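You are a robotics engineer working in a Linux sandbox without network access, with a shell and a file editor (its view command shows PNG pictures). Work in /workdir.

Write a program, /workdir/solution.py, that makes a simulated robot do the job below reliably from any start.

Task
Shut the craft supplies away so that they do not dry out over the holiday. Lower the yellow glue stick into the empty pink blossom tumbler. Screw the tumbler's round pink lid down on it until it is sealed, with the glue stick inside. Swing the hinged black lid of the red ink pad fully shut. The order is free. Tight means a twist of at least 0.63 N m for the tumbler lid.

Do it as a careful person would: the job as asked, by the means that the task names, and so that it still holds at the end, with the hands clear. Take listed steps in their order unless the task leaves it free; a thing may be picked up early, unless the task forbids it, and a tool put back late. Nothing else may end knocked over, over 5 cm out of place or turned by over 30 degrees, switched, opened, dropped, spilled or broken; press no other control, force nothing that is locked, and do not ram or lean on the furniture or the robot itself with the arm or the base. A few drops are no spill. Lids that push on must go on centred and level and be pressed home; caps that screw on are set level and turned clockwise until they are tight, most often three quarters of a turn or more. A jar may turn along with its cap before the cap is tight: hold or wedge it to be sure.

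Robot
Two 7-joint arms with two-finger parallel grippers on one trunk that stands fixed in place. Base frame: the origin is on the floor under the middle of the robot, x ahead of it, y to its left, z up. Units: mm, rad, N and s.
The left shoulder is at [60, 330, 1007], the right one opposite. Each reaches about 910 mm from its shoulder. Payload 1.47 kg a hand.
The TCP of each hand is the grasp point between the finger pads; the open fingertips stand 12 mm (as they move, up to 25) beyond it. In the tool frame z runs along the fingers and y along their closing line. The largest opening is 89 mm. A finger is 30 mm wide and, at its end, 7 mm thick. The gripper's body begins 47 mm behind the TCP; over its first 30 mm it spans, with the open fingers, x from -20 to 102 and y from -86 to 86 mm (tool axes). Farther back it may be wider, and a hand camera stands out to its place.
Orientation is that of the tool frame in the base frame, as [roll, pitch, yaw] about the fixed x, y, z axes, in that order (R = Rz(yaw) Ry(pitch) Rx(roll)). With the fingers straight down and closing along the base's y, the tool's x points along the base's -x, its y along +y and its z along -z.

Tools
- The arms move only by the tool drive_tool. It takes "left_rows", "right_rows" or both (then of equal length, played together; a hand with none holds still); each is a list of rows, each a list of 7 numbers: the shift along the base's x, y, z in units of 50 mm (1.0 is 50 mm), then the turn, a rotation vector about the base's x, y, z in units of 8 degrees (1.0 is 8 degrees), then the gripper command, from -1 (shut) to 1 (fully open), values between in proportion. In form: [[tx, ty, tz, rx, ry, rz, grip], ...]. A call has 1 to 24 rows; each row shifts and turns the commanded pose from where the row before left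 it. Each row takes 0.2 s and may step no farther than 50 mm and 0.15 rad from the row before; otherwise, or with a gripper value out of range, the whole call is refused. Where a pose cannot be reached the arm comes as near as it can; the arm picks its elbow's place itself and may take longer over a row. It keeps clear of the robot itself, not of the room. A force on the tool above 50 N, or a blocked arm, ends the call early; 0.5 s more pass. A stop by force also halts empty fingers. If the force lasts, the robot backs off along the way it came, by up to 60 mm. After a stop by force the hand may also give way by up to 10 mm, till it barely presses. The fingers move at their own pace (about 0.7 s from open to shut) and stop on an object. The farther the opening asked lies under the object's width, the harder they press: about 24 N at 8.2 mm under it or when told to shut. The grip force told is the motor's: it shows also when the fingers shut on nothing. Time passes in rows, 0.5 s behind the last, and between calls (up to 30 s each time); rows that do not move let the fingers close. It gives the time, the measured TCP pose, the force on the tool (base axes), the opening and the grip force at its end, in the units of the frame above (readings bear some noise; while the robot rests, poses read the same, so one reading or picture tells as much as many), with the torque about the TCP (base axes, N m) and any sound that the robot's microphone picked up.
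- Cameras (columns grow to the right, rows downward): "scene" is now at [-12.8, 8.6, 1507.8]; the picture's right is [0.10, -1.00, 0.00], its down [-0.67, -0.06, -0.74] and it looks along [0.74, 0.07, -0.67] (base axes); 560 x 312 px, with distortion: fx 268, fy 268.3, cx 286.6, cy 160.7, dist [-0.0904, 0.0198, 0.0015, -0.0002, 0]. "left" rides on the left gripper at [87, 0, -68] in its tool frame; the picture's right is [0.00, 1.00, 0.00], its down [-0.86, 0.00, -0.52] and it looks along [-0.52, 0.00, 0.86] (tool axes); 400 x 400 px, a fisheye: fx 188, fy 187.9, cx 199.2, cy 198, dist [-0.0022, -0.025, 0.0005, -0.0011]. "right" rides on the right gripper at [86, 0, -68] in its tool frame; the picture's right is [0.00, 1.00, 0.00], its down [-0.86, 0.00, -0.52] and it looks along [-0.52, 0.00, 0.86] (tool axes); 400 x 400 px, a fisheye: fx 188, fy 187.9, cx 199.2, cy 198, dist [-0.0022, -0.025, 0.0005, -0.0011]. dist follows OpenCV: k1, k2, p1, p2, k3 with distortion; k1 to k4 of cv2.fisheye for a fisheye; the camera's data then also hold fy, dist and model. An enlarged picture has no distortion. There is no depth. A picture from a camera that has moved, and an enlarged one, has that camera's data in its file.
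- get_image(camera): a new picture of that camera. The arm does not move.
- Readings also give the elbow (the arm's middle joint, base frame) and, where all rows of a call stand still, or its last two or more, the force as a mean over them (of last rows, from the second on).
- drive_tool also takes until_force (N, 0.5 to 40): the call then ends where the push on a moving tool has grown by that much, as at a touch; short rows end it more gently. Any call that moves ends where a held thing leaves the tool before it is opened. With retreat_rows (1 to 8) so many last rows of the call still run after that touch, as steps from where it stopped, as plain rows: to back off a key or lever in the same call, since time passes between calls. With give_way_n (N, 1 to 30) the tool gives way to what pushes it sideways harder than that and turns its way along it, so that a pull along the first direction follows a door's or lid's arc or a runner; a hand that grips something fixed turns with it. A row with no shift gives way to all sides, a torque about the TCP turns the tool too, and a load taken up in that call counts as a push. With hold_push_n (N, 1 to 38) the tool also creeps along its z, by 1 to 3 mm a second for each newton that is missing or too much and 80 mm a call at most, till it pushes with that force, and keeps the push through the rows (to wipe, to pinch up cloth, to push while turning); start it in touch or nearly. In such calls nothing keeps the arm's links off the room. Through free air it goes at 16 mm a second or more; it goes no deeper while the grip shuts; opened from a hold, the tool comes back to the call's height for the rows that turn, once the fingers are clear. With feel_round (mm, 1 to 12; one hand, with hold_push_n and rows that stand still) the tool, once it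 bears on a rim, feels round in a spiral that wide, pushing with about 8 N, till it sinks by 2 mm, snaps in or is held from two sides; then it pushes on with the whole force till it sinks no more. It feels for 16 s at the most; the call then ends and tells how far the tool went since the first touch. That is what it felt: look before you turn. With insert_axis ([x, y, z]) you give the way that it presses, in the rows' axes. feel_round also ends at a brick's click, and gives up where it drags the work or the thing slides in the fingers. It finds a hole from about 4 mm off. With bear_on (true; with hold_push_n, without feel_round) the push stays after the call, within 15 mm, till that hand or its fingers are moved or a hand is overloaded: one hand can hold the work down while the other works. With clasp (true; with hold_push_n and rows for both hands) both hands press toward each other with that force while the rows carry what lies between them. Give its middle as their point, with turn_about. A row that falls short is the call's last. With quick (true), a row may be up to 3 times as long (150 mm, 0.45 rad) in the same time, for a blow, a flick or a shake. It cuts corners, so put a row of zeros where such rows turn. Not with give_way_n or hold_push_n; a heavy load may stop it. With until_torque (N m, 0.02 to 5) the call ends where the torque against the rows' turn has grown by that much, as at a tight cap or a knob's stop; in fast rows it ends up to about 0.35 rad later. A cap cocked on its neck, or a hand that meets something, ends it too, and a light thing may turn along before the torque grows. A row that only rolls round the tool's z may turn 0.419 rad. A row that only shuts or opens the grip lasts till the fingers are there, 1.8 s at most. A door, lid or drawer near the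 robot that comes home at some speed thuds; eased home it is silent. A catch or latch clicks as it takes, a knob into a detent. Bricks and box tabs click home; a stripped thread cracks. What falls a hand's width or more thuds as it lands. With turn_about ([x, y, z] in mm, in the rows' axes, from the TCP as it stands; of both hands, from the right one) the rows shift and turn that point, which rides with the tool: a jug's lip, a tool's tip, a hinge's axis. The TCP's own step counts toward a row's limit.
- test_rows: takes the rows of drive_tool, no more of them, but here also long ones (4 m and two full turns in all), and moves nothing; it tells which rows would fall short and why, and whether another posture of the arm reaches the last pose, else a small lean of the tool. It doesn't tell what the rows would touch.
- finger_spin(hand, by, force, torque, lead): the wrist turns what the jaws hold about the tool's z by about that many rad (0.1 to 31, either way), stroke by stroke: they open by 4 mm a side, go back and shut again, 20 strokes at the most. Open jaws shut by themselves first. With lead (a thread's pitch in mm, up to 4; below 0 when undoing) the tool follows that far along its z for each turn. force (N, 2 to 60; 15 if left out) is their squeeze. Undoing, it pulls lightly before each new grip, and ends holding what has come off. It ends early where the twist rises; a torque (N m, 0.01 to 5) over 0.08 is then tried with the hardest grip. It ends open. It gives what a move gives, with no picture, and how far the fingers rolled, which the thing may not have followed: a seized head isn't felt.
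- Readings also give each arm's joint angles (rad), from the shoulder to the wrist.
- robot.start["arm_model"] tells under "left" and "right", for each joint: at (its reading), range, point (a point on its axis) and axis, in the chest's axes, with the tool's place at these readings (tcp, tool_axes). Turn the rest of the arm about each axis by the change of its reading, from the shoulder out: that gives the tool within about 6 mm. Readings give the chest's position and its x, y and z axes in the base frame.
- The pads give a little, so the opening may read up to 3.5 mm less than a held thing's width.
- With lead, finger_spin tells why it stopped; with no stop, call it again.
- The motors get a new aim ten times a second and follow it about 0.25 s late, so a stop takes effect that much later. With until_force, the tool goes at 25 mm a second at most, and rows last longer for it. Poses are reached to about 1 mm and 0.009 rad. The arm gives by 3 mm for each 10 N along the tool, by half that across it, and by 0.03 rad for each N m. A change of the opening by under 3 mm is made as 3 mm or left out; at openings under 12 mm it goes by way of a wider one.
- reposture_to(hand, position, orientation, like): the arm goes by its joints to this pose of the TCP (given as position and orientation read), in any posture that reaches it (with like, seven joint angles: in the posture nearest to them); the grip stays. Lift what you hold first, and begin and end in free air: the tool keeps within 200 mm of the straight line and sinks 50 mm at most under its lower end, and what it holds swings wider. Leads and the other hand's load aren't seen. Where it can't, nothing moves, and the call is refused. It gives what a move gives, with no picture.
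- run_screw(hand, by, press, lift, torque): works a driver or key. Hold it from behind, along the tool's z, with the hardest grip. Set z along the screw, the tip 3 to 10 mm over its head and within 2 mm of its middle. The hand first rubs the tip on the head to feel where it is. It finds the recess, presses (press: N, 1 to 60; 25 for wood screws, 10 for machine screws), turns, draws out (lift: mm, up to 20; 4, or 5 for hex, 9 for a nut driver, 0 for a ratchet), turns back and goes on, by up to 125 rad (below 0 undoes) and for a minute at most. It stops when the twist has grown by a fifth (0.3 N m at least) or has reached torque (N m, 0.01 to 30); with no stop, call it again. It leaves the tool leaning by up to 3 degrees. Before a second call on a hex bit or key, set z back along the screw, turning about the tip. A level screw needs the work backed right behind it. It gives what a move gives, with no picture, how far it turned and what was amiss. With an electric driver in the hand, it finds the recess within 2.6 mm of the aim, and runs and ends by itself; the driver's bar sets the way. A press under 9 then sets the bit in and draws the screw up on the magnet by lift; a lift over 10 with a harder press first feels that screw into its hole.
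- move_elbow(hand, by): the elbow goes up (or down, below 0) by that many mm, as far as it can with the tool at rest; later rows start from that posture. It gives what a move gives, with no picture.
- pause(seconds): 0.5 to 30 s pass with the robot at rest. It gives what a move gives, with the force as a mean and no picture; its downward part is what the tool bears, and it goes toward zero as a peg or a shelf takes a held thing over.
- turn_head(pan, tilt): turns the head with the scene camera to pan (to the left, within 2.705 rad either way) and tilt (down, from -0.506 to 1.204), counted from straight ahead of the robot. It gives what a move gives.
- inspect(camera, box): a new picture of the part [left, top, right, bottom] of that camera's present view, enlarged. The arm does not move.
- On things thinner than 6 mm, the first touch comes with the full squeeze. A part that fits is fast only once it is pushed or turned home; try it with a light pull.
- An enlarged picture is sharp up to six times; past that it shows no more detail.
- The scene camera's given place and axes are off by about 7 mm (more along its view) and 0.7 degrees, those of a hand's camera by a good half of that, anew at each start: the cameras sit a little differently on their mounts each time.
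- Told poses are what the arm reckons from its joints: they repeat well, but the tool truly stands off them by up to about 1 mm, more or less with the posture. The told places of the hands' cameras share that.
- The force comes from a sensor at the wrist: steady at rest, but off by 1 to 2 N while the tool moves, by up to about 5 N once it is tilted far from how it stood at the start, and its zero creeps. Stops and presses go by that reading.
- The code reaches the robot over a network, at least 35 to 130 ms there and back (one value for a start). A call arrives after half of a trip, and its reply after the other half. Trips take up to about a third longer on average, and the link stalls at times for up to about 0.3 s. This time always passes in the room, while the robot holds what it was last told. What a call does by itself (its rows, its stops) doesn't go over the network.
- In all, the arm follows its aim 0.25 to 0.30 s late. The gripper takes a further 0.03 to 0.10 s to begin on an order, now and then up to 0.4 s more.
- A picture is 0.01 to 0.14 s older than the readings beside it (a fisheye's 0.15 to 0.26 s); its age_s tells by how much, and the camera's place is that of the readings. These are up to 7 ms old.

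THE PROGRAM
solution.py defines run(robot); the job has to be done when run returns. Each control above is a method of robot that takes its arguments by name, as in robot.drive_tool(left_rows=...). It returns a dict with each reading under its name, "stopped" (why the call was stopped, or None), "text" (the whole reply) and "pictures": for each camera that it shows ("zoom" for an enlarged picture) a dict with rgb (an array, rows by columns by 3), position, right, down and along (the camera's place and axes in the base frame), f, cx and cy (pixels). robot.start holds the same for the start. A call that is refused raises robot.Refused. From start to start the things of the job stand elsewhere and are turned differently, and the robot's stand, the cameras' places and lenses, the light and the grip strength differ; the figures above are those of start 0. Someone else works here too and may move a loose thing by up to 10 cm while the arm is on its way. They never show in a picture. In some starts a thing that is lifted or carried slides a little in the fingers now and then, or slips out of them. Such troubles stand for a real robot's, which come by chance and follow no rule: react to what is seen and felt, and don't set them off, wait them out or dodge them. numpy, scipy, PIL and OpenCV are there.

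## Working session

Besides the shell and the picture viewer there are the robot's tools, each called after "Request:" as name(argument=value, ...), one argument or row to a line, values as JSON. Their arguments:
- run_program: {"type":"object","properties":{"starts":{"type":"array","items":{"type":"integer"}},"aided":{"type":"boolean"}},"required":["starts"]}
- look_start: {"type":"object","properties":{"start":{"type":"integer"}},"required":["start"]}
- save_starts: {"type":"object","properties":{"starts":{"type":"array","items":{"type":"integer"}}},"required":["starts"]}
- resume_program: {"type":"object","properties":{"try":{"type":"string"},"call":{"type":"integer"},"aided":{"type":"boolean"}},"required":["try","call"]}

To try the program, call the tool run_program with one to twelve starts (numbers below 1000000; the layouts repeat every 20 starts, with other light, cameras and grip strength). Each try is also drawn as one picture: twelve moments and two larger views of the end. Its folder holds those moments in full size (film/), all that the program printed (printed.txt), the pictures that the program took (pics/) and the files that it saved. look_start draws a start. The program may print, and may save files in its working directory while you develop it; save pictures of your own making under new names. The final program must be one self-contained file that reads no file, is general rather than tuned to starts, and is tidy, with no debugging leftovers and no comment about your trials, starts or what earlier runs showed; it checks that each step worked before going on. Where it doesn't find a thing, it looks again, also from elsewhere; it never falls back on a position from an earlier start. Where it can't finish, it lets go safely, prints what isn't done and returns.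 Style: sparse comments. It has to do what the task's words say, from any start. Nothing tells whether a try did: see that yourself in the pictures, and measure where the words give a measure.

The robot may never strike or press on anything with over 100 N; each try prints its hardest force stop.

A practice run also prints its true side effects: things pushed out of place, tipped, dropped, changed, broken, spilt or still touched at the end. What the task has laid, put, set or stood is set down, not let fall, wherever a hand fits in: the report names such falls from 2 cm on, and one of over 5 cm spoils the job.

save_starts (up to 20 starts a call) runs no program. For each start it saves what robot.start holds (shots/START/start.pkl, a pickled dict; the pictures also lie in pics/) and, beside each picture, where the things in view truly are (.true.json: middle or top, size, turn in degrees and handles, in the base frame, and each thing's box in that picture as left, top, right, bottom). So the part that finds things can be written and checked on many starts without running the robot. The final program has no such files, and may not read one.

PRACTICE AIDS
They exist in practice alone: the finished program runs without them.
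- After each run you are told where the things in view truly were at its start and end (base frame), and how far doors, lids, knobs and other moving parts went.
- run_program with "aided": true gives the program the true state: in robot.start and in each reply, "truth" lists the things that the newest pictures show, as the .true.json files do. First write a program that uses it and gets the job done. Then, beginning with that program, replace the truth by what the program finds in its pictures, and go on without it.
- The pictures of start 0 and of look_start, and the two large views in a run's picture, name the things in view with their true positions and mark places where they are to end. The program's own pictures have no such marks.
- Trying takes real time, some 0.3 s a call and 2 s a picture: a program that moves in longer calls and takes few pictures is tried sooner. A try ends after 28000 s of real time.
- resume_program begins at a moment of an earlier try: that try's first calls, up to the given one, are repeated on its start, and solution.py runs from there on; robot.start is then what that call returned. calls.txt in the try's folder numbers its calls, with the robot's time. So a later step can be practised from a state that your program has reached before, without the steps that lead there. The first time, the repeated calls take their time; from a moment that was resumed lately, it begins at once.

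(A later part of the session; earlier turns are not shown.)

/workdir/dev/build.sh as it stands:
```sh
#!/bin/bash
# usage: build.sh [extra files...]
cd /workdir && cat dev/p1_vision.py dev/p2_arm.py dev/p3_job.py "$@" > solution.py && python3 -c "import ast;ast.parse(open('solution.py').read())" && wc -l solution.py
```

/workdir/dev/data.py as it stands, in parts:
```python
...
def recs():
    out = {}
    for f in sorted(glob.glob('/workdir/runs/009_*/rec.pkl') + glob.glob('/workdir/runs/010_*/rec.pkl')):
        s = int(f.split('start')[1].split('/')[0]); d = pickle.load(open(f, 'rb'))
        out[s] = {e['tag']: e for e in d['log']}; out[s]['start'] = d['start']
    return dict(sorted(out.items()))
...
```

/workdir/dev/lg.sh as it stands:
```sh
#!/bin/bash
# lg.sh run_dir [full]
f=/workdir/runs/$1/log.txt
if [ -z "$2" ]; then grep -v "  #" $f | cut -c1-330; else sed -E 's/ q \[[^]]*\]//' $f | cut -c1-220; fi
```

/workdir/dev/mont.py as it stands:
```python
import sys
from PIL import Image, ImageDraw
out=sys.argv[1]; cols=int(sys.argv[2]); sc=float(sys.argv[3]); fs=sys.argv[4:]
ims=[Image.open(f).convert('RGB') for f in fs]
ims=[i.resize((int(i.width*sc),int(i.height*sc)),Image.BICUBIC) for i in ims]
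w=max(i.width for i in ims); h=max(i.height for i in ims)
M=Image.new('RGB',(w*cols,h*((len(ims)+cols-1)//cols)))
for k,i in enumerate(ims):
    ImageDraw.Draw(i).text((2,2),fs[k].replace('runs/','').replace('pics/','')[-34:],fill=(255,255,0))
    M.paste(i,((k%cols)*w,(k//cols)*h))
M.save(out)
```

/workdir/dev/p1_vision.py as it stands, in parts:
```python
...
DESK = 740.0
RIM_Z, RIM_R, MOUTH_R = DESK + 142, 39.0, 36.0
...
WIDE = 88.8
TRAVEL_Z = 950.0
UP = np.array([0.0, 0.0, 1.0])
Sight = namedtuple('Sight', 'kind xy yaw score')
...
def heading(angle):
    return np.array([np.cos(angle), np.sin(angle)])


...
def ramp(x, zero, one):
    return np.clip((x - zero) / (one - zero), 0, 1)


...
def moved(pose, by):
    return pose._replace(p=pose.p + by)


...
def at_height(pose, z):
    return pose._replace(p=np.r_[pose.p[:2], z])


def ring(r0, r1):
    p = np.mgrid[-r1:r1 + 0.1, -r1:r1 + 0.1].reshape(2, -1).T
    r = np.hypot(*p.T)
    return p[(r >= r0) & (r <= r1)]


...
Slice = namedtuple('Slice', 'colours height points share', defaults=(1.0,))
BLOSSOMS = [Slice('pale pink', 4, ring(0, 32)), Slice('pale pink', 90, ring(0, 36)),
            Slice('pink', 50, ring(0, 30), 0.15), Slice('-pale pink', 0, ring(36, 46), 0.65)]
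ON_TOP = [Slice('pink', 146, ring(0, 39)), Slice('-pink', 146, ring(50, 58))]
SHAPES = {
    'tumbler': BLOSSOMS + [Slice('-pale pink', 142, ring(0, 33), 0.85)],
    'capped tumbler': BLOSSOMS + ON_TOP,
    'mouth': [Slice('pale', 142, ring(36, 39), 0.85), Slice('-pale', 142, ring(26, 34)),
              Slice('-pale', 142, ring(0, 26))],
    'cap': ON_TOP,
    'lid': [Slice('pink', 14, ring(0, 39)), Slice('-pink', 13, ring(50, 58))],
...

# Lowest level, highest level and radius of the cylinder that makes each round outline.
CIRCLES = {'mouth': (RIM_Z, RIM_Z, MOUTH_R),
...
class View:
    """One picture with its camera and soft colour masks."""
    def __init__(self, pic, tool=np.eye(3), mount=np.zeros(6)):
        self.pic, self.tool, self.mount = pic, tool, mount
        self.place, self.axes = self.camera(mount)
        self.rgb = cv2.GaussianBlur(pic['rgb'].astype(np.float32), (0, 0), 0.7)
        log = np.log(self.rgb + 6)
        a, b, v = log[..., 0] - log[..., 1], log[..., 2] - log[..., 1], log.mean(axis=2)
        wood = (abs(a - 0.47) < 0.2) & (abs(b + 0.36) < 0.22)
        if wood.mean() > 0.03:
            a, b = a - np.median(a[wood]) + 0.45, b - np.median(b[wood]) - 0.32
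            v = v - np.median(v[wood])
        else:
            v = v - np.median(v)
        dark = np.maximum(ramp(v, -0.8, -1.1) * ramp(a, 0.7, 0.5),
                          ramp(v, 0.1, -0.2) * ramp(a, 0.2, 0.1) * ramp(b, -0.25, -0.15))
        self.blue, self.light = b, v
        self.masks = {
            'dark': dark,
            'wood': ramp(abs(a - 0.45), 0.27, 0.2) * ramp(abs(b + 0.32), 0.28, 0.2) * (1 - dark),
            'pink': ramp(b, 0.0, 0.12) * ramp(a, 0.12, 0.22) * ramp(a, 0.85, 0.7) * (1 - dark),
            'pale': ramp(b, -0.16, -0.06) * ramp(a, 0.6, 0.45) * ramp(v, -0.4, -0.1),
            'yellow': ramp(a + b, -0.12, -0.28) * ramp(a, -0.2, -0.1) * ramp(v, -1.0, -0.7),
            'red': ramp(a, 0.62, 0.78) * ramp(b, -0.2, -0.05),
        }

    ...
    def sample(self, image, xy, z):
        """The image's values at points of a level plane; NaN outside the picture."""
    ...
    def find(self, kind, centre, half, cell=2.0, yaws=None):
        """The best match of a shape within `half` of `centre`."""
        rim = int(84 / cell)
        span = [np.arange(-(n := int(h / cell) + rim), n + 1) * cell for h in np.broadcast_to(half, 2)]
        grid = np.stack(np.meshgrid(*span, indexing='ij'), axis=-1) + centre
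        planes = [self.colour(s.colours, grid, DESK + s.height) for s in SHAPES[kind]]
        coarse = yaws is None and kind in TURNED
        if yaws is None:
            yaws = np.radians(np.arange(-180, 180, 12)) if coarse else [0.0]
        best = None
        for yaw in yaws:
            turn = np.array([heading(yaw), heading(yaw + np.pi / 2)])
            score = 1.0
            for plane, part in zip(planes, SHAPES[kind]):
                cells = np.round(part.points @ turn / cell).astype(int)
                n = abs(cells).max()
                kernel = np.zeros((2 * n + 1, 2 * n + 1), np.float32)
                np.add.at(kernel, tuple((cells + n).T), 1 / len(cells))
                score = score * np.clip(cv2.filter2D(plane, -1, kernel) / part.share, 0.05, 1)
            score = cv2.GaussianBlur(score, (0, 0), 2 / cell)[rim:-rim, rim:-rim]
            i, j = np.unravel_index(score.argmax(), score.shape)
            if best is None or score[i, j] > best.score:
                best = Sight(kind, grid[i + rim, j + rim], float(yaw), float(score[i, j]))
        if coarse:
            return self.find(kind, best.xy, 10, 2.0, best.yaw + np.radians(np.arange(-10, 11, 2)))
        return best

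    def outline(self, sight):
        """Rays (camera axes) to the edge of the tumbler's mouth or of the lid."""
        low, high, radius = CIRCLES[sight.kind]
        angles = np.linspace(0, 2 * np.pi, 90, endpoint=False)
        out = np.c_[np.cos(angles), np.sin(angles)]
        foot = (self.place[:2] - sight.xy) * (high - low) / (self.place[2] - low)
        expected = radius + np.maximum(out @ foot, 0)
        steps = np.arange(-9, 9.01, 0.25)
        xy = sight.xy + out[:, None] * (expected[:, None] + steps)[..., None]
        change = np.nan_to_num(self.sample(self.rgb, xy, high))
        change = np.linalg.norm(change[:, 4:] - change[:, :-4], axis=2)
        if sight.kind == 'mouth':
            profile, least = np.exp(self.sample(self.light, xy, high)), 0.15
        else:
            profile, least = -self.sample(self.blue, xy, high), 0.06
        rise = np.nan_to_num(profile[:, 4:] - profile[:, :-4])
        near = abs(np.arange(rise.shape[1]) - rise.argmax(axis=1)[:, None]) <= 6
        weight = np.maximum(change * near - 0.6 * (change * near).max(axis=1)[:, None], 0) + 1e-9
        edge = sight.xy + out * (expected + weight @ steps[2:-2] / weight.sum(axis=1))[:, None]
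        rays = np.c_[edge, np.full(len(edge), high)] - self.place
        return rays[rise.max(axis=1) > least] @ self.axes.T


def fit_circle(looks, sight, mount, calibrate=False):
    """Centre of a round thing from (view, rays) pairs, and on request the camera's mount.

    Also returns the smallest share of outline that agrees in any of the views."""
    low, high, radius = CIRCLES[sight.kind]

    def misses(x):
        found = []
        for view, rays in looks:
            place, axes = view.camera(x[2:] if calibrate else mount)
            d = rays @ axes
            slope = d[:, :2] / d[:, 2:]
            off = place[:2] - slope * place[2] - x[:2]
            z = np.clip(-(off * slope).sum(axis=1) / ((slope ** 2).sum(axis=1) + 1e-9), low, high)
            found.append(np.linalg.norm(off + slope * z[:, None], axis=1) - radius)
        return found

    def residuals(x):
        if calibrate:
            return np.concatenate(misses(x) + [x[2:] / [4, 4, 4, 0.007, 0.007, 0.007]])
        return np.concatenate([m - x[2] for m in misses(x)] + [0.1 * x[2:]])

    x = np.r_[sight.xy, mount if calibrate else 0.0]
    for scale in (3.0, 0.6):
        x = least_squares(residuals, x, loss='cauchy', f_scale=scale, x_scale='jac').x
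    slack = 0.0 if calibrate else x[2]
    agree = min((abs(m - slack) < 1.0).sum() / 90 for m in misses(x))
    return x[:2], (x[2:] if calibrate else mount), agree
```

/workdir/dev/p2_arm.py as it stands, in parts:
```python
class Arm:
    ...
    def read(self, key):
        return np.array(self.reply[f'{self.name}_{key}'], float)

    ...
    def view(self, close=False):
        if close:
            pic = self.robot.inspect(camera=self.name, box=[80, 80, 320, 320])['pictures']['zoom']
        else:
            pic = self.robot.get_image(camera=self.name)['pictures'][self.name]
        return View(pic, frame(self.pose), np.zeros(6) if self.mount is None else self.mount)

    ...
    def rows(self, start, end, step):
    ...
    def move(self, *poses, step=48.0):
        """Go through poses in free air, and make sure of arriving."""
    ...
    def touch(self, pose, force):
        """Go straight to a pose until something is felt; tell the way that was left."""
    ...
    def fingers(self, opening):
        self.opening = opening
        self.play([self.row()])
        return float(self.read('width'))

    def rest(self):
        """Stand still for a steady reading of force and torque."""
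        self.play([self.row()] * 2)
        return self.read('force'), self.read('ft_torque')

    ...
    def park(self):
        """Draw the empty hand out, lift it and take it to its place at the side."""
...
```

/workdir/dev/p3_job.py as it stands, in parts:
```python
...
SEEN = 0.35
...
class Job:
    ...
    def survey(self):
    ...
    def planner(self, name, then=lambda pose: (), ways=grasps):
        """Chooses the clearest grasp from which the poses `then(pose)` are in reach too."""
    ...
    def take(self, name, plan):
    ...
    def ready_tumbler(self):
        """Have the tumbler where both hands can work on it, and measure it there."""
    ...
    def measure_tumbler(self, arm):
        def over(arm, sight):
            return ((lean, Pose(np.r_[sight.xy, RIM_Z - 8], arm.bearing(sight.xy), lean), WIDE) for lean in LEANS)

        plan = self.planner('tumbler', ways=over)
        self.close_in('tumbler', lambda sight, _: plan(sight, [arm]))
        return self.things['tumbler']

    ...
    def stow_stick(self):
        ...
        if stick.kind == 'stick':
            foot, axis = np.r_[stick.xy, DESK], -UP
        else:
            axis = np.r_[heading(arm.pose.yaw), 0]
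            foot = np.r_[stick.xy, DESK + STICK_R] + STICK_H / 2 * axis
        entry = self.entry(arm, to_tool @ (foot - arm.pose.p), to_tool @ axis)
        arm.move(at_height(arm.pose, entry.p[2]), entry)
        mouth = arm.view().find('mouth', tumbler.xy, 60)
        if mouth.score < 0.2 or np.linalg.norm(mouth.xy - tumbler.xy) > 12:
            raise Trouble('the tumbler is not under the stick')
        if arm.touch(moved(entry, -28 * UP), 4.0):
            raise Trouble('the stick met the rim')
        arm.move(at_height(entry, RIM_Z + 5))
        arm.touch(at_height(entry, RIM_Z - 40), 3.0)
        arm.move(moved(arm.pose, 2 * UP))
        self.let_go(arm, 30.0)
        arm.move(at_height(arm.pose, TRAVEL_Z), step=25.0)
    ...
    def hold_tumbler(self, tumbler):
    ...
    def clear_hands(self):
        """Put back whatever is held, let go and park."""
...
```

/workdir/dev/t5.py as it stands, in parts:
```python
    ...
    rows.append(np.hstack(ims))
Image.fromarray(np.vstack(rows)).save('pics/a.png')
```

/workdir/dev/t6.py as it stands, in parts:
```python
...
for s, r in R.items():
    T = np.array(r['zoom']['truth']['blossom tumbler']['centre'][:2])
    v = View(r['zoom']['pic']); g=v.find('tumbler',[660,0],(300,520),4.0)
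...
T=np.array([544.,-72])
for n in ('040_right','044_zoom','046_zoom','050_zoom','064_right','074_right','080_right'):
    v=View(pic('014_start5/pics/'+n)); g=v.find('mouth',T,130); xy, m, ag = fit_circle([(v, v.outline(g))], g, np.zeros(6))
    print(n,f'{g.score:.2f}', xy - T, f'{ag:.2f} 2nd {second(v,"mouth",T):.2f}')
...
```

```bash
cd /workdir && cat > dev/t7.py <<'EOF'
import sys, time; sys.path.insert(0,'dev')
import p1_vision as P
from p1_vision import *; from data import *
np.set_printoptions(linewidth=200, precision=1, suppress=True)
R = recs()
def sectors(points, n):
    k = np.floor((np.arctan2(points[:, 1], points[:, 0]) / (2 * np.pi) + 0.5) * n) % n
    return [points[k == i] for i in range(n)]
def second(v,k,t,half=130):
    return max(v.find(k,t+np.array(d),60).score for d in ([110,0],[-110,0],[0,110],[0,-110],[110,110],[110,-110],[-110,110],[-110,-110]))
hand=[]; scene=[]
for s, r in R.items():
    scene.append((View(r['zoom']['pic']), np.array(r['zoom']['truth']['blossom tumbler']['centre'][:2])))
    T2 = np.array(r['rim']['truth']['blossom tumbler']['centre'][:2])
    for tag in ('rim',): hand.append((View(r[tag]['pic']),T2))
T=np.array([544.,-72])
for n in ('040_right','044_zoom','064_right','074_right','080_right'): hand.append((View(pic('014_start5/pics/'+n)),T))
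for n in ('038','078','084'): scene.append((View(pic(f'014_start5/pics/{n}_zoom')),T))
for v,_ in hand+scene: v.masks['dim']=ramp(v.light,-0.25,-0.5)
for name,shape in {
 'a':[Slice('pale',142,p,0.35) for p in sectors(ring(34,41),6)]+[Slice('-pale',142,ring(24,33)),Slice('-pale',142,ring(0,24))],
 'b':[Slice('pale',142,p,0.3) for p in sectors(ring(33,42),6)]+[Slice('-pale',142,ring(26,34)),Slice('-pale',142,ring(0,26))],
 'c':[Slice('pale',142,p,0.3) for p in sectors(ring(33,42),8)]+[Slice('-pale',142,ring(26,34)),Slice('-pale',142,ring(0,26))],
 }.items():
    P.SHAPES['mouth']=shape
    print(name,' '.join(f'{v.find("mouth",T,130).score:.2f}/{second(v,"mouth",T):.2f}' for v,T in hand))
for name,shape in {
 'dark':BLOSSOMS+[Slice('dark',142,ring(0,35),0.4)],
 'dim':BLOSSOMS+[Slice('dim',142,ring(0,35),0.55)],
 'dim2':BLOSSOMS+[Slice('dim',142,ring(0,35),0.45),Slice('-pale pink',142,ring(0,30),0.7)],
 }.items():
    P.SHAPES['tumbler']=shape; o=[]
    for v,T in scene:
        g=v.find('tumbler',[660,0],(300,520),4.0)
        sec=max(v.find('tumbler',T+d,h,4.0).score for d,h in (([0,330],(300,260)),([0,-330],(300,260)),([230,0],(160,100)),([-230,0],(160,100))))
        o.append(f'{g.score:.2f}/{sec:.2f}{(g.xy-T).astype(int)}')
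    print(name,' '.join(o))
EOF
python3 dev/t7.py
```

```text
a 0.82/0.21 0.90/0.31 0.83/0.10 0.39/0.34 0.71/0.20 0.80/0.27 0.78/0.18 0.67/0.10 0.84/0.13 0.53/0.53 0.88/0.48 0.91/0.16 0.45/0.33 0.83/0.49 0.90/0.48
b 0.86/0.23 0.87/0.36 0.88/0.15 0.65/0.37 0.74/0.24 0.86/0.31 0.89/0.24 0.84/0.14 0.86/0.17 0.51/0.51 0.90/0.53 0.93/0.19 0.48/0.43 0.88/0.50 0.91/0.55
c 0.84/0.09 0.87/0.28 0.86/0.04 0.59/0.07 0.49/0.08 0.85/0.10 0.86/0.02 0.81/0.02 0.85/0.04 0.44/0.47 0.89/0.26 0.91/0.15 0.47/0.11 0.87/0.21 0.90/0.26
dark 0.95/0.05[-18  -4] 0.81/0.11[-32   2] 0.94/0.02[2 6] 0.70/0.15[10 -4] 0.92/0.05[-22   6] 0.92/0.02[ -4 -10] 0.76/0.04[-2 -2] 0.82/0.03[-10 -10] 0.91/0.11[20  8] 0.83/0.03[2 2] 0.74/0.04[-8  4] 0.58/0.04[-8  4] 0.57/0.04[-4  4]
dim 0.95/0.05[-18  -4] 0.81/0.07[-32   2] 0.94/0.02[2 6] 0.70/0.06[10 -4] 0.72/0.03[-26   6] 0.83/0.02[ -4 -10] 0.76/0.03[-2 -2] 0.82/0.02[-10 -10] 0.91/0.09[20  8] 0.83/0.02[2 2] 0.74/0.02[-8  4] 0.72/0.02[-8  4] 0.72/0.02[-8  4]
dim2 0.95/0.05[-18  -4] 0.81/0.03[-32   2] 0.94/0.03[2 6] 0.70/0.07[10 -4] 0.59/0.03[-26   2] 0.72/0.02[ -4 -10] 0.76/0.03[-2 -2] 0.82/0.02[-10 -10] 0.91/0.11[20  8] 0.83/0.02[2 2] 0.74/0.02[-8  4] 0.72/0.02[-8  4] 0.72/0.02[-8  4]
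```

```bash
cd /workdir && cat > dev/t8.py <<'EOF'
import sys; sys.path.insert(0,'dev')
from p1_vision import *; from data import *
from PIL import Image
R=recs(); rows=[]
for p in [R[s]['rim']['pic'] for s in (14,21,66)]+[pic('014_start5/pics/064_right')]:
    v = View(p); v.masks['dim']=ramp(v.light,-0.25,-0.5)
    ims=[v.pic['rgb']]+[np.repeat((v.masks[k]*255).astype(np.uint8)[...,None],3,2) for k in ('pale','dim')]
    rows.append(np.hstack([i[60:330,50:350] for i in ims]))
Image.fromarray(np.vstack([np.hstack(rows[:2]),np.hstack(rows[2:])])).save('pics/a.png')
EOF
python3 dev/t8.py
```

```text
(no output)
```

View /workdir/pics/a.png

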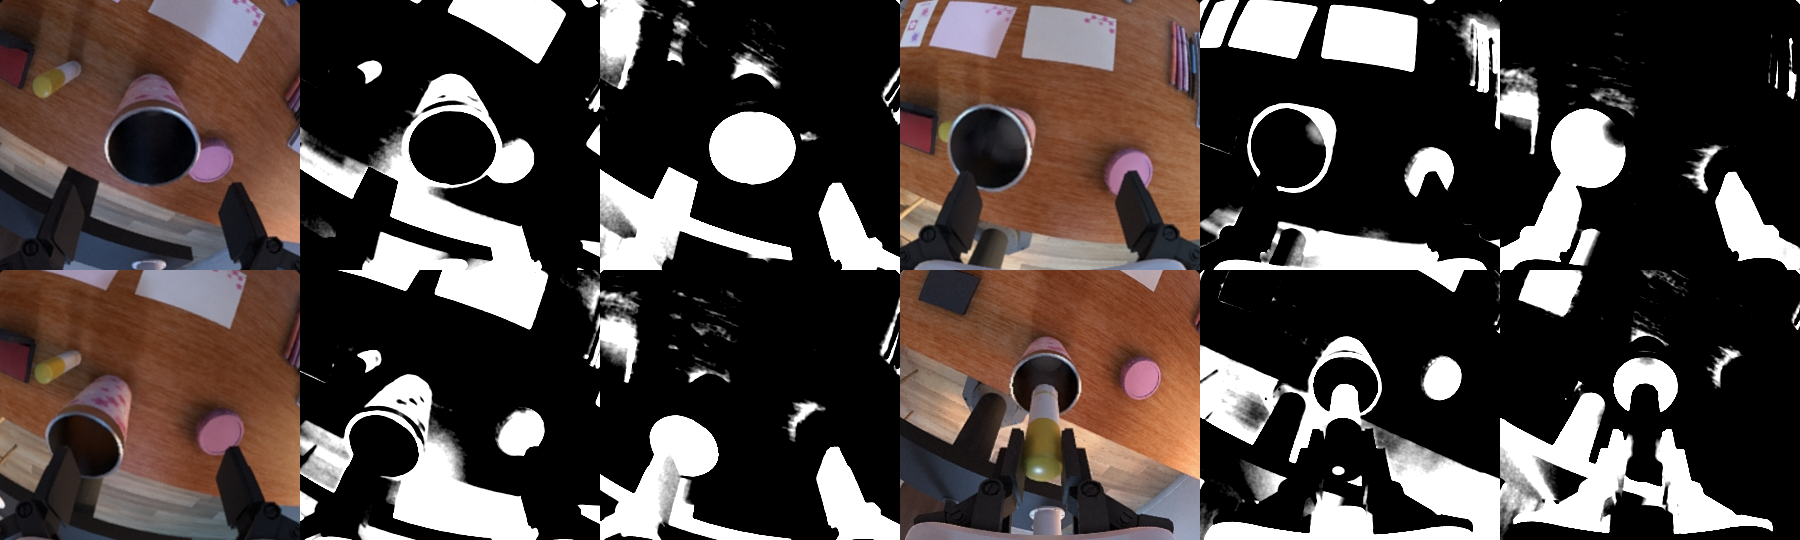

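```bash
cd /workdir && python3 - <<'EOF'
s=open('dev/t7.py').read()
i=s.index("for name,shape in {")
s=s[:i]+'''
for v,_ in hand+scene: v.masks['dim']=np.maximum(ramp(v.light,-0.2,-0.45),v.masks['dark'])
for name,shape in {
 'a':[Slice('pale',142,p,0.25) for p in sectors(ring(33,42),4)]+[Slice('dim',142,ring(26,34),0.9),Slice('dim',142,ring(0,26),0.7)],
 'b':[Slice('pale',142,p,0.25) for p in sectors(ring(33,42),4)]+[Slice('dim',142,ring(0,35))],
 'c':[Slice('pale',142,ring(34,41),0.45),Slice('-dim',142,ring(36,40)),Slice('dim',142,ring(0,35))],
 'd':[Slice('pale',142,p,0.2) for p in sectors(ring(33,42),5)]+[Slice('dim',142,ring(24,35))],
 }.items():
    P.SHAPES['mouth']=shape
    print(name,' '.join(f'{v.find("mouth",T,130).score:.2f}/{second(v,"mouth",T):.2f}' for v,T in hand))
    print(' ',' '.join(f'{v.find("mouth",T,130).xy-T}' for v,T in hand))
for name,shape in {
 'dim':BLOSSOMS+[Slice('dim',142,ring(0,35),0.5)],
 }.items():
    P.SHAPES['tumbler']=shape; o=[]
    for v,T in scene:
        g=v.find('tumbler',[660,0],(300,520),4.0)
        sec=max(v.find('tumbler',T+d,h,4.0).score for d,h in (([0,330],(300,260)),([0,-330],(300,260)),([230,0],(160,100)),([-230,0],(160,100))))
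        o.append(f'{g.score:.2f}/{sec:.2f}{(g.xy-T).astype(int)}')
    print(name,' '.join(o))
'''
open('dev/t7.py','w').write(s)
EOF
python3 dev/t7.py
```

```text
a 0.98/0.64 0.98/0.99 0.99/0.41 0.82/0.97 0.97/0.44 0.98/0.72 0.97/0.98 0.95/0.71 0.97/0.72 0.89/0.98 0.98/0.99 0.99/0.97 0.78/0.77 0.81/0.70 0.98/0.99
  [-2.  2.] [-2.  4.] [-36.  34.] [-4. -6.] [0. 4.] [-28. -42.] [ 0. -2.] [2. 4.] [2. 0.] [-50.   8.] [0. 6.] [4. 2.] [0. 6.] [0. 6.] [0. 6.]
b 0.94/0.72 0.94/0.96 0.96/0.51 0.82/0.93 0.95/0.48 0.96/0.77 0.95/0.95 0.94/0.73 0.93/0.78 0.87/0.94 0.95/0.94 0.96/0.92 0.83/0.83 0.82/0.74 0.91/0.94
  [-2.  0.] [-2.  4.] [-36.  34.] [-4. -6.] [0. 4.] [-28. -42.] [ 0. -2.] [2. 4.] [2. 0.] [-4.  2.] [0. 6.] [4. 2.] [-122.   58.] [0. 6.] [0. 6.]
c 0.78/0.48 0.85/0.52 0.76/0.44 0.53/0.53 0.67/0.52 0.75/0.48 0.65/0.51 0.61/0.50 0.79/0.45 0.55/0.39 0.77/0.46 0.78/0.50 0.60/0.51 0.74/0.47 0.74/0.46
  [-2.  0.] [-2.  4.] [-36.  34.] [-94.  36.] [2. 2.] [-28. -42.] [0. 0.] [2. 4.] [2. 0.] [0. 2.] [0. 4.] [4. 2.] [0. 6.] [0. 6.] [0. 6.]
d 0.91/0.65 0.88/0.76 0.93/0.29 0.83/0.74 0.94/0.72 0.94/0.65 0.94/0.68 0.92/0.26 0.89/0.55 0.84/0.74 0.92/0.72 0.94/0.58 0.74/0.57 0.72/0.62 0.88/0.68
  [-2.  0.] [-2.  4.] [-36.  34.] [-4. -6.] [0. 4.] [-28. -42.] [ 0. -2.] [2. 4.] [2. 0.] [-4.  2.] [0. 4.] [4. 2.] [-2.  6.] [0. 6.] [0. 6.]
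dim 0.95/0.05[-18  -4] 0.81/0.09[-32   2] 0.94/0.03[2 6] 0.70/0.16[10 -4] 0.92/0.04[-26   6] 0.92/0.02[ -4 -10] 0.76/0.03[-2 -2] 0.82/0.03[-10 -10] 0.91/0.10[20  8] 0.83/0.02[2 2] 0.74/0.03[-8  4] 0.72/0.03[-8  4] 0.72/0.03[-8  4]
```

```bash
cd /workdir && python3 - <<'EOF'
s=open('dev/p1_vision.py').read()
s=s.replace("""BLOSSOMS + [Slice('-pale pink', 142, ring(0, 33), 0.85)],""","""BLOSSOMS + [Slice('dim', 142, ring(0, 35), 0.5)],""")
s=s.replace("""    'mouth': [Slice('pale', 142, ring(36, 39), 0.85), Slice('-pale', 142, ring(26, 34)),
              Slice('-pale', 142, ring(0, 26))],
""","")
s=s.replace("""            'dark': dark,
""","""            'dark': dark,
            'dim': np.maximum(dark, ramp(v, -0.2, -0.45)),
""")
s=s.replace("""        rim = int(84 / cell)
""","""        if kind == 'mouth':
            return self.find_mouth(centre, half)
        rim = int(84 / cell)
""")
s=s.replace("""    def outline(self, sight):""","""    def find_mouth(self, centre, half):
        \"\"\"The place where most of a circle is brighter on the steel rim than just inside it.\"\"\"
        places = centre + np.mgrid[-half:half + 1:2.0, -half:half + 1:2.0].reshape(2, -1).T
        inner, outer = (self.sample(self.light, places[:, None] + r * AROUND[::2], RIM_Z)
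                        for r in (MOUTH_R - 3, MOUTH_R + 1.5))
        score = np.nan_to_num(ramp(outer - inner, 0.15, 0.5)).mean(axis=1)
        return Sight('mouth', places[score.argmax()], 0.0, float(score.max()))

    def outline(self, sight):""")
s=s.replace("""        angles = np.linspace(0, 2 * np.pi, 90, endpoint=False)
        out = np.c_[np.cos(angles), np.sin(angles)]
""","")
s=s.replace("np.maximum(out @ foot, 0)","np.maximum(AROUND @ foot, 0)").replace("sight.xy + out[:, None] *","sight.xy + AROUND[:, None] *").replace("edge = sight.xy + out *","edge = sight.xy + AROUND *")
s=s.replace(""".sum() / 90 for""",""".sum() / len(AROUND) for""")
s=s.replace("""# Lowest level, highest level""","""AROUND = heading(np.radians(np.arange(0, 360, 4))).T
# Lowest level, highest level""")
open('dev/p1_vision.py','w').write(s)
EOF
python3 dev/t6.py
```

```text
0 scene 0.95 [-18.  -4.] 2nd 0.05 || 1.00 [-2.1  0.8] 1.00 2nd 0.44 | 1.00 [-2.6  0.7] 0.96 2nd 0.44 | 
3 scene 0.81 [-32.   2.] 2nd 0.09 || 1.00 [-0.9  3.7] 0.97 2nd 0.41 | 1.00 [-1.1  3.5] 0.91 2nd 0.45 | 
11 scene 0.94 [2. 6.] 2nd 0.03 || 1.00 [-35.7  34.5] 1.00 2nd 0.40 | 1.00 [-25.5  25.3] 0.98 2nd 0.40 | 
14 scene 0.70 [10. -4.] 2nd 0.16 || 0.97 [-3.7 -5.4] 0.99 2nd 0.39 | 0.76 [-4.4 -5.1] 0.94 2nd 0.41 | 
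21 scene 0.92 [-26.   6.] 2nd 0.04 || 0.94 [0.7 2.8] 0.91 2nd 0.47 | 0.93 [0.5 2.5] 0.91 2nd 0.39 | 
28 scene 0.92 [ -4. -10.] 2nd 0.02 || 1.00 [-27.2 -42. ] 1.00 2nd 0.35 | 1.00 [-23.2 -35.1] 1.00 2nd 0.32 | 
38 scene 0.76 [-2. -2.] 2nd 0.03 || 1.00 [ 0.5 -0.9] 0.97 2nd 0.42 | 1.00 [ 0.  -1.1] 0.88 2nd 0.43 | 
47 scene 0.82 [-10. -10.] 2nd 0.03 || 1.00 [1.6 4.6] 1.00 2nd 0.37 | 1.00 [1.4 4.5] 0.94 2nd 0.37 | 
52 scene 0.91 [20.  8.] 2nd 0.10 || 1.00 [ 3.3 -0.4] 1.00 2nd 0.50 | 1.00 [ 3.1 -0.5] 0.93 2nd 0.47 | 
66 scene 0.83 [2. 2.] 2nd 0.02 || 0.84 [-2.3  2.1] 0.80 2nd 0.36 | 0.85 [-2.4  1.7] 0.83 2nd 0.32 | 
040_right 1.00 [-0.4  4.8] 0.80 2nd 0.37
044_zoom 1.00 [4.7 1.6] 0.92 2nd 0.34
046_zoom 1.00 [-4.6  0.2] 0.90 2nd 0.33
050_zoom 1.00 [-0.6  5.3] 0.82 2nd 0.35
064_right 0.84 [-0.5  5.9] 0.81 2nd 0.40
074_right 1.00 [-0.6  5.6] 0.94 2nd 0.35
080_right 1.00 [-0.5  4.9] 0.83 2nd 0.37
Sight(kind='tumbler', xy=array([536., -68.]), yaw=0.0, score=0.7223115563392639)
```

```bash
cd /workdir && python3 - <<'EOF'
s=open('dev/p1_vision.py').read()
s=s.replace("0.0, float(score.max()))","0.0, float(score.max()) ** 2)")
open('dev/p1_vision.py','w').write(s)
s=open('dev/p3_job.py').read()
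s=s.replace("if mouth.score < 0.2 or","if mouth.score < SEEN or")
open('dev/p3_job.py','w').write(s)
EOF
dev/build.sh dev/trace.py
```

```text
931 solution.py
```

Request:
run_program(
  starts=[5],
  aided=true,
)

```text
start 5: the program crashed; ended at 95 s after 67 calls; force stops 1, the hardest at 59 N; side effects: tumbler tipped; tumbler was pushed out of place; tumbler is still touched; tumbler/cap is still touched; picture: runs/015_start5/film.png
truly, at the start (base frame, mm): glue stick middle [620.0, 20.0, 788.0], turned -90.0 degrees; tumbler top [640.0, -100.0, 744.0], turned -90.0 degrees; blossom tumbler middle [640.0, -100.0, 811.0], turned -90.0 degrees; ink pad lid middle [634.0, 150.0, 784.0], turned to 100.6 degrees (shut 0.0, open 180.0); tumbler lid middle [600.0, -250.0, 751.0], turned -90.0 degrees
truly, at the end (base frame, mm): glue stick middle [616.0, -175.0, 756.0], turned -16.0 degrees; tumbler top [631.0, -126.0, 773.0], turned -19.0 degrees; blossom tumbler middle [614.0, -191.0, 776.0], turned -19.0 degrees; ink pad lid middle [585.0, 150.0, 755.0], turned to -0.0 degrees (shut 0.0, open 180.0); tumbler lid middle [618.0, -249.0, 819.0], turned -90.0 degrees; coral felt pen cap middle [795.0, -295.0, 746.0], turned -87.0 degrees; rose highlighter cap middle [791.0, -314.0, 746.0], turned -83.0 degrees; pale pink highlighter cap middle [794.0, -329.0, 745.0], turned -82.0 degrees; brown gel pen middle [830.0, -337.0, 745.0], turned -81.0 degrees; blue wave pen middle [828.0, -349.0, 745.0], turned -84.0 degrees; white postcard middle [800.0, -100.0, 740.0], turned -84.0 degrees; rose highlighter middle [847.0, -307.0, 745.0], turned -83.0 degrees; coral felt pen middle [851.0, -292.0, 745.0], turned -87.0 degrees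; pale pink highlighter middle [850.0, -322.0, 745.0], turned -82.0 degrees; left desk drawer middle [649.0, -29.0, 653.0], slid to 0.0 (shut 0.0, open 330.0); blossom notebook middle [834.0, -446.0, 747.0], turned -81.0 degrees
truly, parts that move: ink pad lid turns from 0 (shut) to 180 (open) degrees: 100.6 at the start, -0 to 100.6 on the way, -0 at the end; left desk drawer slides from 0 (shut) to 330 (open) mm: 0 at the start, 0 to 0 on the way, 0 at the end; brown gel pen tip slides from 0 (shut) to 4 (open) mm: -0 at the start, -0 to -0 on the way, -0 at the end; brown gel pen clip turns from 0 (shut) to 12 (open) degrees: -0 at the start, -0 to -0 on the way, -0 at the end
seal: the lid does not sit on the neck
Traceback (most recent call last):
  File "solution.py", line 862, in attempt
    step()
    ~~~~^^
  File "solution.py", line 842, in seal
    self.lay_lid()
    ~~~~~~~~~~~~^^
  File "solution.py", line 783, in lay_lid
    raise Trouble('the lid does not sit on the neck')
<run_path>.Trouble: the lid does not sit on the neck

During handling of the above exception, another exception occurred:

Traceback (most recent call last):
  File "solution.py", line 928, in run
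    globals().get('MAIN', _run)(tap)
    ~~~~~~~~~~~~~~~~~~~~~~~~~~~^^^^^
  File "solution.py", line 876, in run
    done['sealing the tumbler'] = done['stowing the glue stick'] and job.attempt(job.seal)
                                                                     ~~~~~~~~~~~^^^^^^^^^^
  File "solution.py", line 867, in attempt
    self.clear_hands()
    ~~~~~~~~~~~~~~~~^^
  File "solution.py", line 854, in clear_hands
    self.set_down(arm, arm.taken_at.pose)
    ~~~~~~~~~~~~~^^^^^^^^^^^^^^^^^^^^^^^^
  File "solution.py", line 595, in set_down
    arm.move(moved(pose, 25 * UP))
    ~~~~~~~~^^^^^^^^^^^^^^^^^^^^^^
  File "solution.py", line 324, in move
    raise Trouble(stopped.split(';')[0])
<run_path>.Trouble: stopped in row 4 (right hand): the force on the tool passed its limit at 59 N (the readings are from after the stop)
```

```bash
cd /workdir && dev/lg.sh 015_start5 full | tail -48 | head -36; ls runs/015_start5/pics | tail; ls runs/015_start5/film
```

```text
  78.5   #57 r driv 7  [599.4, -244.3, 950.0] [-3.14, 0.0, 0.16] F [0.0, 0.1, -0.1] Tz -0.01 w 88.7 0.0 
  78.5    fit lid score 1.00 agree 0.98 [ 600.3 -248.8]
  78.5 look right high lid [ 600.3 -248.8] s=0.95 err=[0.3 1.2]
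  80.6   #59 r driv 7  [599.4, -249.0, 824.5] [-3.14, 0.0, 0.15] F [-0.1, 0.0, 0.0] Tz 0.0 w 88.7 0.2 
  80.6    fit lid score 0.99 agree 1.00 [ 599.3 -249.8]
  80.6 look right close lid [ 599.3 -249.8] s=0.95 err=[-0.7  0.2]
  80.6 grasp lid right [ 599.3 -249.8  760. ] yaw 0.15 lean 0.00
  81.7   #61 r driv 2  [598.0, -250.1, 805.0] [-3.14, 0.0, 0.15] F [-0.1, 0.1, 0.0] Tz 0.0 w 88.7 0.0 
  84.1   #62 r driv 3 {'until_force': 7.0} [598.3, -250.3, 760.2] [-3.14, 0.0, 0.15] F [-0.1, 0.1, 0.0] Tz 0.0 w 88.7 0.0 
  85.6   #63 r driv 1  [598.3, -250.3, 760.5] [-3.14, 0.0, 0.15] F [-0.4, 0.1, 0.4] Tz 0.0 w 86.1 27.7 
  88.2   #64 r driv 10  [639.9, -99.6, 924.9] [-3.14, -0.0, 0.15] F [-0.2, 0.3, -0.4] Tz -0.01 w 86.1 27.5 
  90.2   #65 r driv 2 {'until_force': 5.0} [639.9, -99.9, 902.7] [-3.14, -0.0, 0.15] F [-0.1, 0.0, -0.6] Tz -0.01 w 86.1 27.0 stopped in row 2 (
  90.2 PRINT seal: the lid does not sit on the neck
  92.6   #66 r driv 9  [598.7, -249.3, 902.6] [-3.14, -0.0, 0.15] F [0.0, 0.2, -0.4] Tz 0.0 w 86.1 27.1 
  94.5   #67 r driv 4  [615.4, -248.9, 824.1] [-3.08, -0.06, 0.16] F [-0.2, 0.5, 5.8] Tz -0.01 w 86.7 19.1 stopped in row 4 (right hand): the force on the tool passed its limit at 59 N (the readings are from after the st
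  94.5 Traceback (most recent call last):
  File "solution.py", line 862, in attempt
    step()
    ~~~~^^
  File "solution.py", line 842, in seal
    self.lay_lid()
    ~~~~~~~~~~~~^^
  File "solution.py", line 783, in lay_lid
    raise Trouble('the lid does not sit on the neck')
<run_path>.Trouble: the lid does not sit on the neck

During handling of the above exception, another exception occurred:

Traceback (most recent call last):
  File "solution.py", line 928, in run
    globals().get('MAIN', _run)(tap)
    ~~~~~~~~~~~~~~~~~~~~~~~~~~~^^^^^
  File "solution.py", line 876, in run
    done['sealing the tumbler'] = done['stowing the glue stick'] and job.attempt(job.seal)
                                                                     ~~~~~~~~~~~^^^^^^^^^^
  File "solution.py", line 867, in attempt
062_zoom.json
062_zoom.png
064_right.json
064_right.png
067_zoom.json
067_zoom.png
070_right.json
070_right.png
073_zoom.json
073_zoom.png
00_0s.png
01_7s.png
02_20s.png
03_26s.png
04_40s.png
05_46s.png
06_58s.png
07_63s.png
08_75s.png
09_81s.png
10_93s.png
11_95s.png
```

View /workdir/runs/015_start5/film.png

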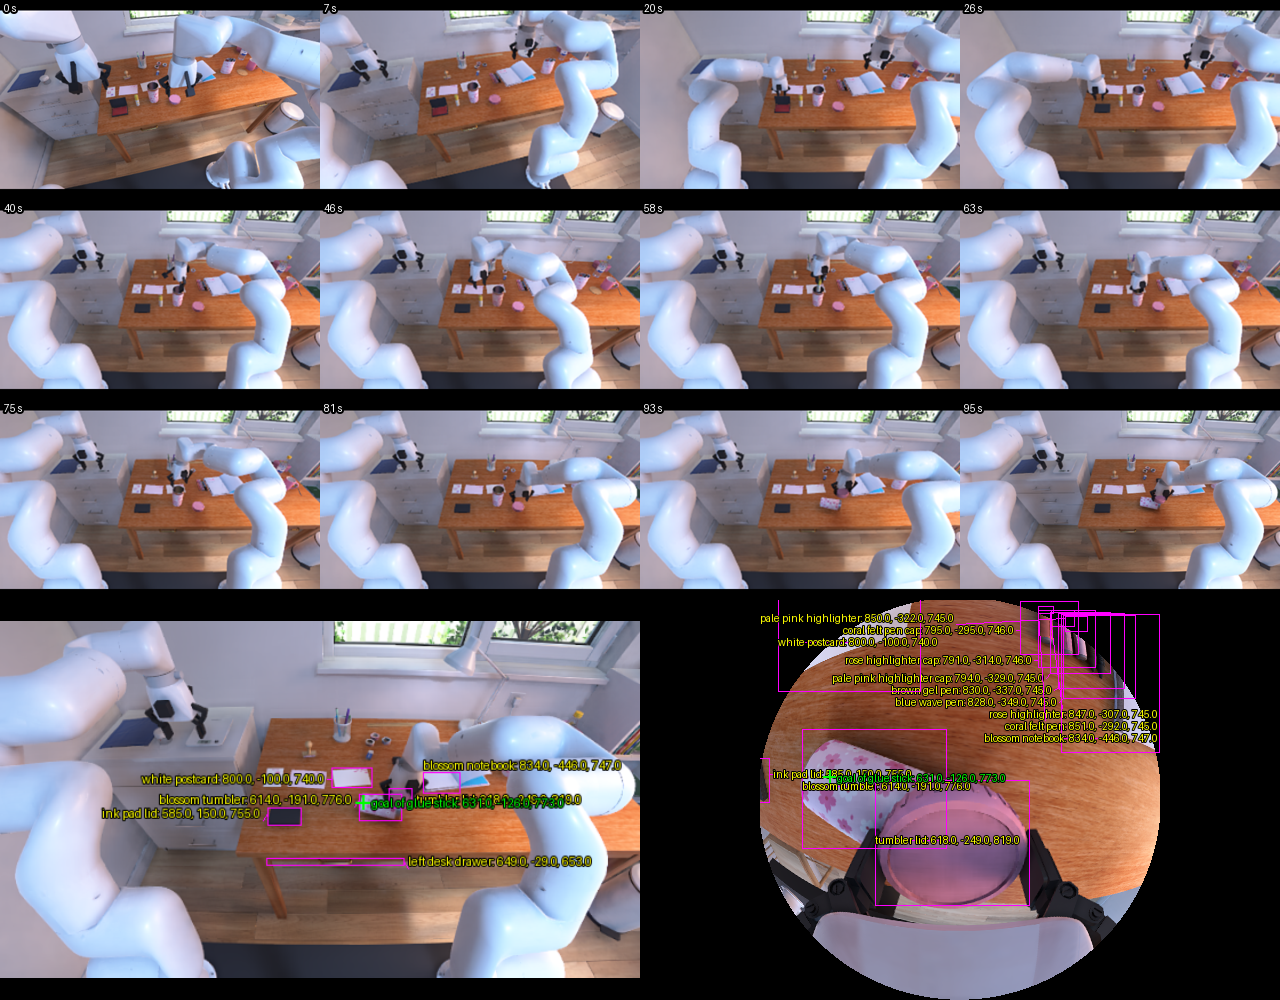

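```bash
cd /workdir && cat > dev/m1.py <<'EOF'

def MAIN(robot):
    job = Job(robot); job.shut_at = None
    for _ in range(4):
        try:
            job.survey(); tumbler = job.ready_tumbler(); job.right.park(); job.hold_tumbler(tumbler); break
        except Trouble as t:
            print(t); job.clear_hands()
    tumbler = job.measure_tumbler(job.right); arm = job.right
    arm.move(at_height(arm.pose, TRAVEL_Z))
    plan = job.planner('lid')
    job.take('lid', lambda s, a: plan(s, [arm]))
    off = job.things['lid'].xy - arm.read('position')[:2]; h = heading(arm.pose.yaw); off = h * (off @ h)
    grip_z = arm.read('position')[2] - DESK
    LOG('off', off, 'true lid', KNOWN['tumbler lid']['centre'], 'true T', KNOWN['blossom tumbler']['centre'], 'est', tumbler.xy)
    over = arm.pose._replace(p=np.r_[tumbler.xy - off, RIM_Z + grip_z + 20])
    arm.move(at_height(arm.pose, over.p[2]), over)
    arm.view()
    for d in ([0,0],[1,0],[2,0],[-1,0],[-2,0],[0,1],[0,2],[0,-1],[0,-2],[3,3],[-6,0],[0,0]):
        p = at_height(moved(over, np.r_[d, 0]), RIM_Z + grip_z + 4)
        arm.move(at_height(arm.pose, p.p[2]), p)
        f0, t0 = arm.rest(); p0 = arm.read('position')
        arm.touch(moved(p, -20 * UP), 4.0)
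        z1 = arm.read('position')[2] - grip_z
        arm.move(moved(arm.pose, -1.5 * UP))
        f, t = arm.rest(); f = f - f0; t = t - t0
        LOG('TEST', d, 'real', p0[:2] - over.p[:2], f'z {z1:.1f} {arm.read("position")[2] - grip_z:.1f}', 'F', f, 'arm mm', np.array([-t[1], t[0]]) / max(f[2], 0.1) * 1000)
    arm.move(moved(arm.pose, 1.0 * UP))
    arm.fingers(WIDE)
    arm.move(moved(arm.pose, 60 * UP), step=20.0)
    arm.view(True); arm.view()
    LOG(KNOWN['tumbler lid'], KNOWN['blossom tumbler'])
EOF
dev/build.sh dev/trace.py dev/m1.py
```

```text
963 solution.py
```

Request:
run_program(
  starts=[5],
  aided=true,
)

```text
start 5: the program ran to its end; ended at 127 s after 101 calls; force stops 0; side effects: tumbler is still touched; picture: runs/016_start5/film.png
truly, at the start (base frame, mm): glue stick middle [620.0, 20.0, 788.0], turned -90.0 degrees; tumbler top [640.0, -100.0, 744.0], turned -90.0 degrees; blossom tumbler middle [640.0, -100.0, 811.0], turned -90.0 degrees; ink pad lid middle [634.0, 150.0, 784.0], turned to 100.6 degrees (shut 0.0, open 180.0); tumbler lid middle [600.0, -250.0, 751.0], turned -90.0 degrees
truly, at the end (base frame, mm): glue stick middle [620.0, 20.0, 788.0], turned -90.0 degrees; tumbler top [639.0, -99.0, 744.0], turned -93.0 degrees; blossom tumbler middle [640.0, -99.0, 811.0], turned -93.0 degrees; ink pad lid middle [634.0, 150.0, 784.0], turned to 100.6 degrees (shut 0.0, open 180.0); tumbler lid middle [640.0, -99.0, 884.0], turned -90.0 degrees; left desk drawer middle [649.0, -29.0, 653.0], slid to 0.0 (shut 0.0, open 330.0); white postcard middle [800.0, -100.0, 740.0], turned -84.0 degrees; pink postcard middle [790.0, 80.0, 740.0], turned -95.0 degrees; coral felt pen cap middle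 [795.0, -295.0, 746.0], turned -87.0 degrees; ink pad middle [584.0, 150.0, 747.0], turned -90.0 degrees; rose highlighter cap middle [791.0, -314.0, 746.0], turned -83.0 degrees; pale pink highlighter cap middle [794.0, -329.0, 745.0], turned -82.0 degrees; brown gel pen tip middle [771.0, -346.0, 746.0], slid to -0.0 (shut 0.0, open 4.0); coral felt pen middle [851.0, -292.0, 745.0], turned -87.0 degrees; rose highlighter middle [847.0, -307.0, 745.0], turned -83.0 degrees; brown gel pen middle [830.0, -337.0, 745.0], turned -81.0 degrees
truly, parts that move: ink pad lid turns from 0 (shut) to 180 (open) degrees: 100.6 at the start, 100.6 to 100.6 on the way, 100.6 at the end; left desk drawer slides from 0 (shut) to 330 (open) mm: 0 at the start, 0 to 0 on the way, 0 at the end; brown gel pen tip slides from 0 (shut) to 4 (open) mm: -0 at the start, -0 to -0 on the way, -0 at the end
```

```bash
cd /workdir && dev/lg.sh 016_start5 | cut -c1-420; dev/lg.sh 016_start5 full | grep " l " | head; ls runs/016_start5/pics/*.png | tail -4; python3 dev/mont.py pics/a.png 3 1 $(ls runs/016_start5/pics/*.png | tail -3)
```

```text
   8.0 survey tumbler [636. -96.] s=0.84 err=[-4.  4.] | stick [620.  24.] s=0.83 err=[0. 4.] | pad [582. 152.] s=0.86 yaw=-2 err=[-2.  2.] | lid [ 600. -244.] s=0.94 err=[0. 6.] skew [0. 0.] padlid 100.6 truelid [[600.0, -250.0, 751.0], 0] truestick [[620.0, 20.0, 788.0], 0]
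  11.5    fit mouth score 1.00 agree 0.98 [640.  -95.4]
  11.5 look right high tumbler [640.  -95.4] s=0.84 err=[0.  4.6]
  18.8    fit mouth score 1.00 agree 0.93 [639.8 -99.7]
  18.8 mount right [-2.9  4.3 -2.2 -0.   0.8 -0. ]
  18.8    fit mouth score 1.00 agree 0.90 [ 639.9 -100. ]
  18.8 look right close tumbler [ 639.9 -100. ] s=0.84 err=[-0.1  0. ]
  20.4    fit mouth score 1.00 agree 0.91 [640.1 -99.6]
  20.4 look right close tumbler [640.1 -99.6] s=0.84 err=[0.1 0.4]
  20.4 grasp tumbler right [640.1 -99.6 874. ] yaw 0.38 lean 0.00
  39.6    fit mouth score 1.00 agree 0.98 [640.7 -99.8]
  39.6 look right high tumbler [640.7 -99.8] s=0.84 err=[0.7 0.2]
  41.2    fit mouth score 1.00 agree 0.92 [640.1 -99.1]
  41.2 look right close tumbler [640.1 -99.1] s=0.84 err=[0.1 0.9]
  41.2 grasp tumbler right [640.1 -99.1 874. ] yaw 0.38 lean 0.00
  44.3    fit lid score 1.00 agree 0.98 [ 601.9 -248.7]
  44.3 look right high lid [ 601.9 -248.7] s=0.94 err=[1.9 1.3]
  46.4    fit lid score 0.99 agree 0.99 [ 599.8 -249.8]
  46.4 look right close lid [ 599.8 -249.8] s=0.94 err=[-0.2  0.2]
  46.4 grasp lid right [ 599.8 -249.8  760. ] yaw 0.15 lean 0.00
  51.4 off [0.5 0.1] true lid [600.0, -250.0, 752.0] true T [640.0, -100.0, 811.0] est [640.1 -99.1]
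  60.1 TEST [0, 0] real [0.  0.4] z 872.0 872.0 F [-0.6 -0.5  3.1] arm mm [9.7 6.5]
  65.6 TEST [1, 0] real [0.6 0.7] z 881.6 881.5 F [-0.1  0.   2.9] arm mm [-41.4 -37.9]
  71.1 TEST [2, 0] real [2.1 0.4] z 881.0 880.9 F [ 0.2 -0.1  3.1] arm mm [-32.3  19.4]
  77.2 TEST [-1, 0] real [-0.8  0.1] z 872.1 872.1 F [0.9 0.  2.9] arm mm [ 48.3 -13.8]
  83.3 TEST [-2, 0] real [-2.3  0.7] z 871.8 871.9 F [1.8 0.1 2.5] arm mm [40.  8.]
  88.8 TEST [0, 1] real [-0.4  1.2] z 881.1 880.7 F [ 0.  -0.2  0.2] arm mm [ -0. 250.]
  94.6 TEST [0, 2] real [-0.3  2.3] z 882.0 881.6 F [-0.1 -0.6  3.1] arm mm [-48.4 -25.8]
 100.6 TEST [0, -1] real [-0.3 -0.6] z 871.7 871.7 F [-1.6  1.1  3.3] arm mm [27.3 30.3]
 106.1 TEST [0, -2] real [ 0.2 -1.3] z 881.7 881.6 F [-0.3  0.   2.8] arm mm [ 3.6 42.9]
 111.6 TEST [3, 3] real [2.8 3.8] z 882.0 881.9 F [0.1 0.  2.6] arm mm [ 23.1 -46.2]
 117.2 TEST [-6, 0] real [-6.   1.1] z 881.8 881.6 F [-0.8 -0.1  3. ] arm mm [30.  13.3]
 123.0 TEST [0, 0] real [0.1 0.4] z 871.9 871.8 F [ 0.2 -0.2  3. ] arm mm [ -3.3 -20. ]
 127.0 {'name': 'tumbler lid', 'centre': [640.0, -99.0, 884.0], 'size': [87.0, 87.0, 23.0], 'yaw': -90.0, 'tilt': 0, 'foot_top_z': [872.0, 895.0]} {'name': 'blossom tumbler', 'centre': [640.0, -99.0, 811.0], 'size': [78.0, 76.0, 142.0], 'yaw': -93.0, 'tilt': 0, 'foot_top_z': [740.0, 882.0]}
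 127.0 END cpu 2.2
   6.8   #2 l repo 0  [620.0, 400.3, 1080.3] [-3.14, 0.0, 0.0] F [0.0, 0.0, 0.2] Tz 0.0 w 88.7 0.0 
  28.0   #19 l repo 0  [559.8, 149.6, 1049.9] [-0.71, -1.57, -2.33] F [0.2, -0.4, 0.3] Tz 0.07 w 88.7 0.0 
  32.2   #20 l driv 18  [577.6, -80.7, 797.1] [-1.58, -1.57, -1.85] F [0.0, 0.2, 0.3] Tz -0.02 w 88.7 0.1 
  35.2   #21 l driv 4 {'until_force': 4.0} [635.7, -98.4, 797.5] [1.9, -1.57, 0.96] F [0.2, 0.1, 0.0] Tz -0.01 w 88.7 0.0 
  37.0   #22 l driv 1  [635.7, -98.4, 797.7] [-1.22, -1.57, -2.2] F [0.1, 0.2, 0.1] Tz -0.01 w 71.3 28.0 
runs/016_start5/pics/038_zoom.png
runs/016_start5/pics/044_right.png
runs/016_start5/pics/120_zoom.png
runs/016_start5/pics/121_right.png
```

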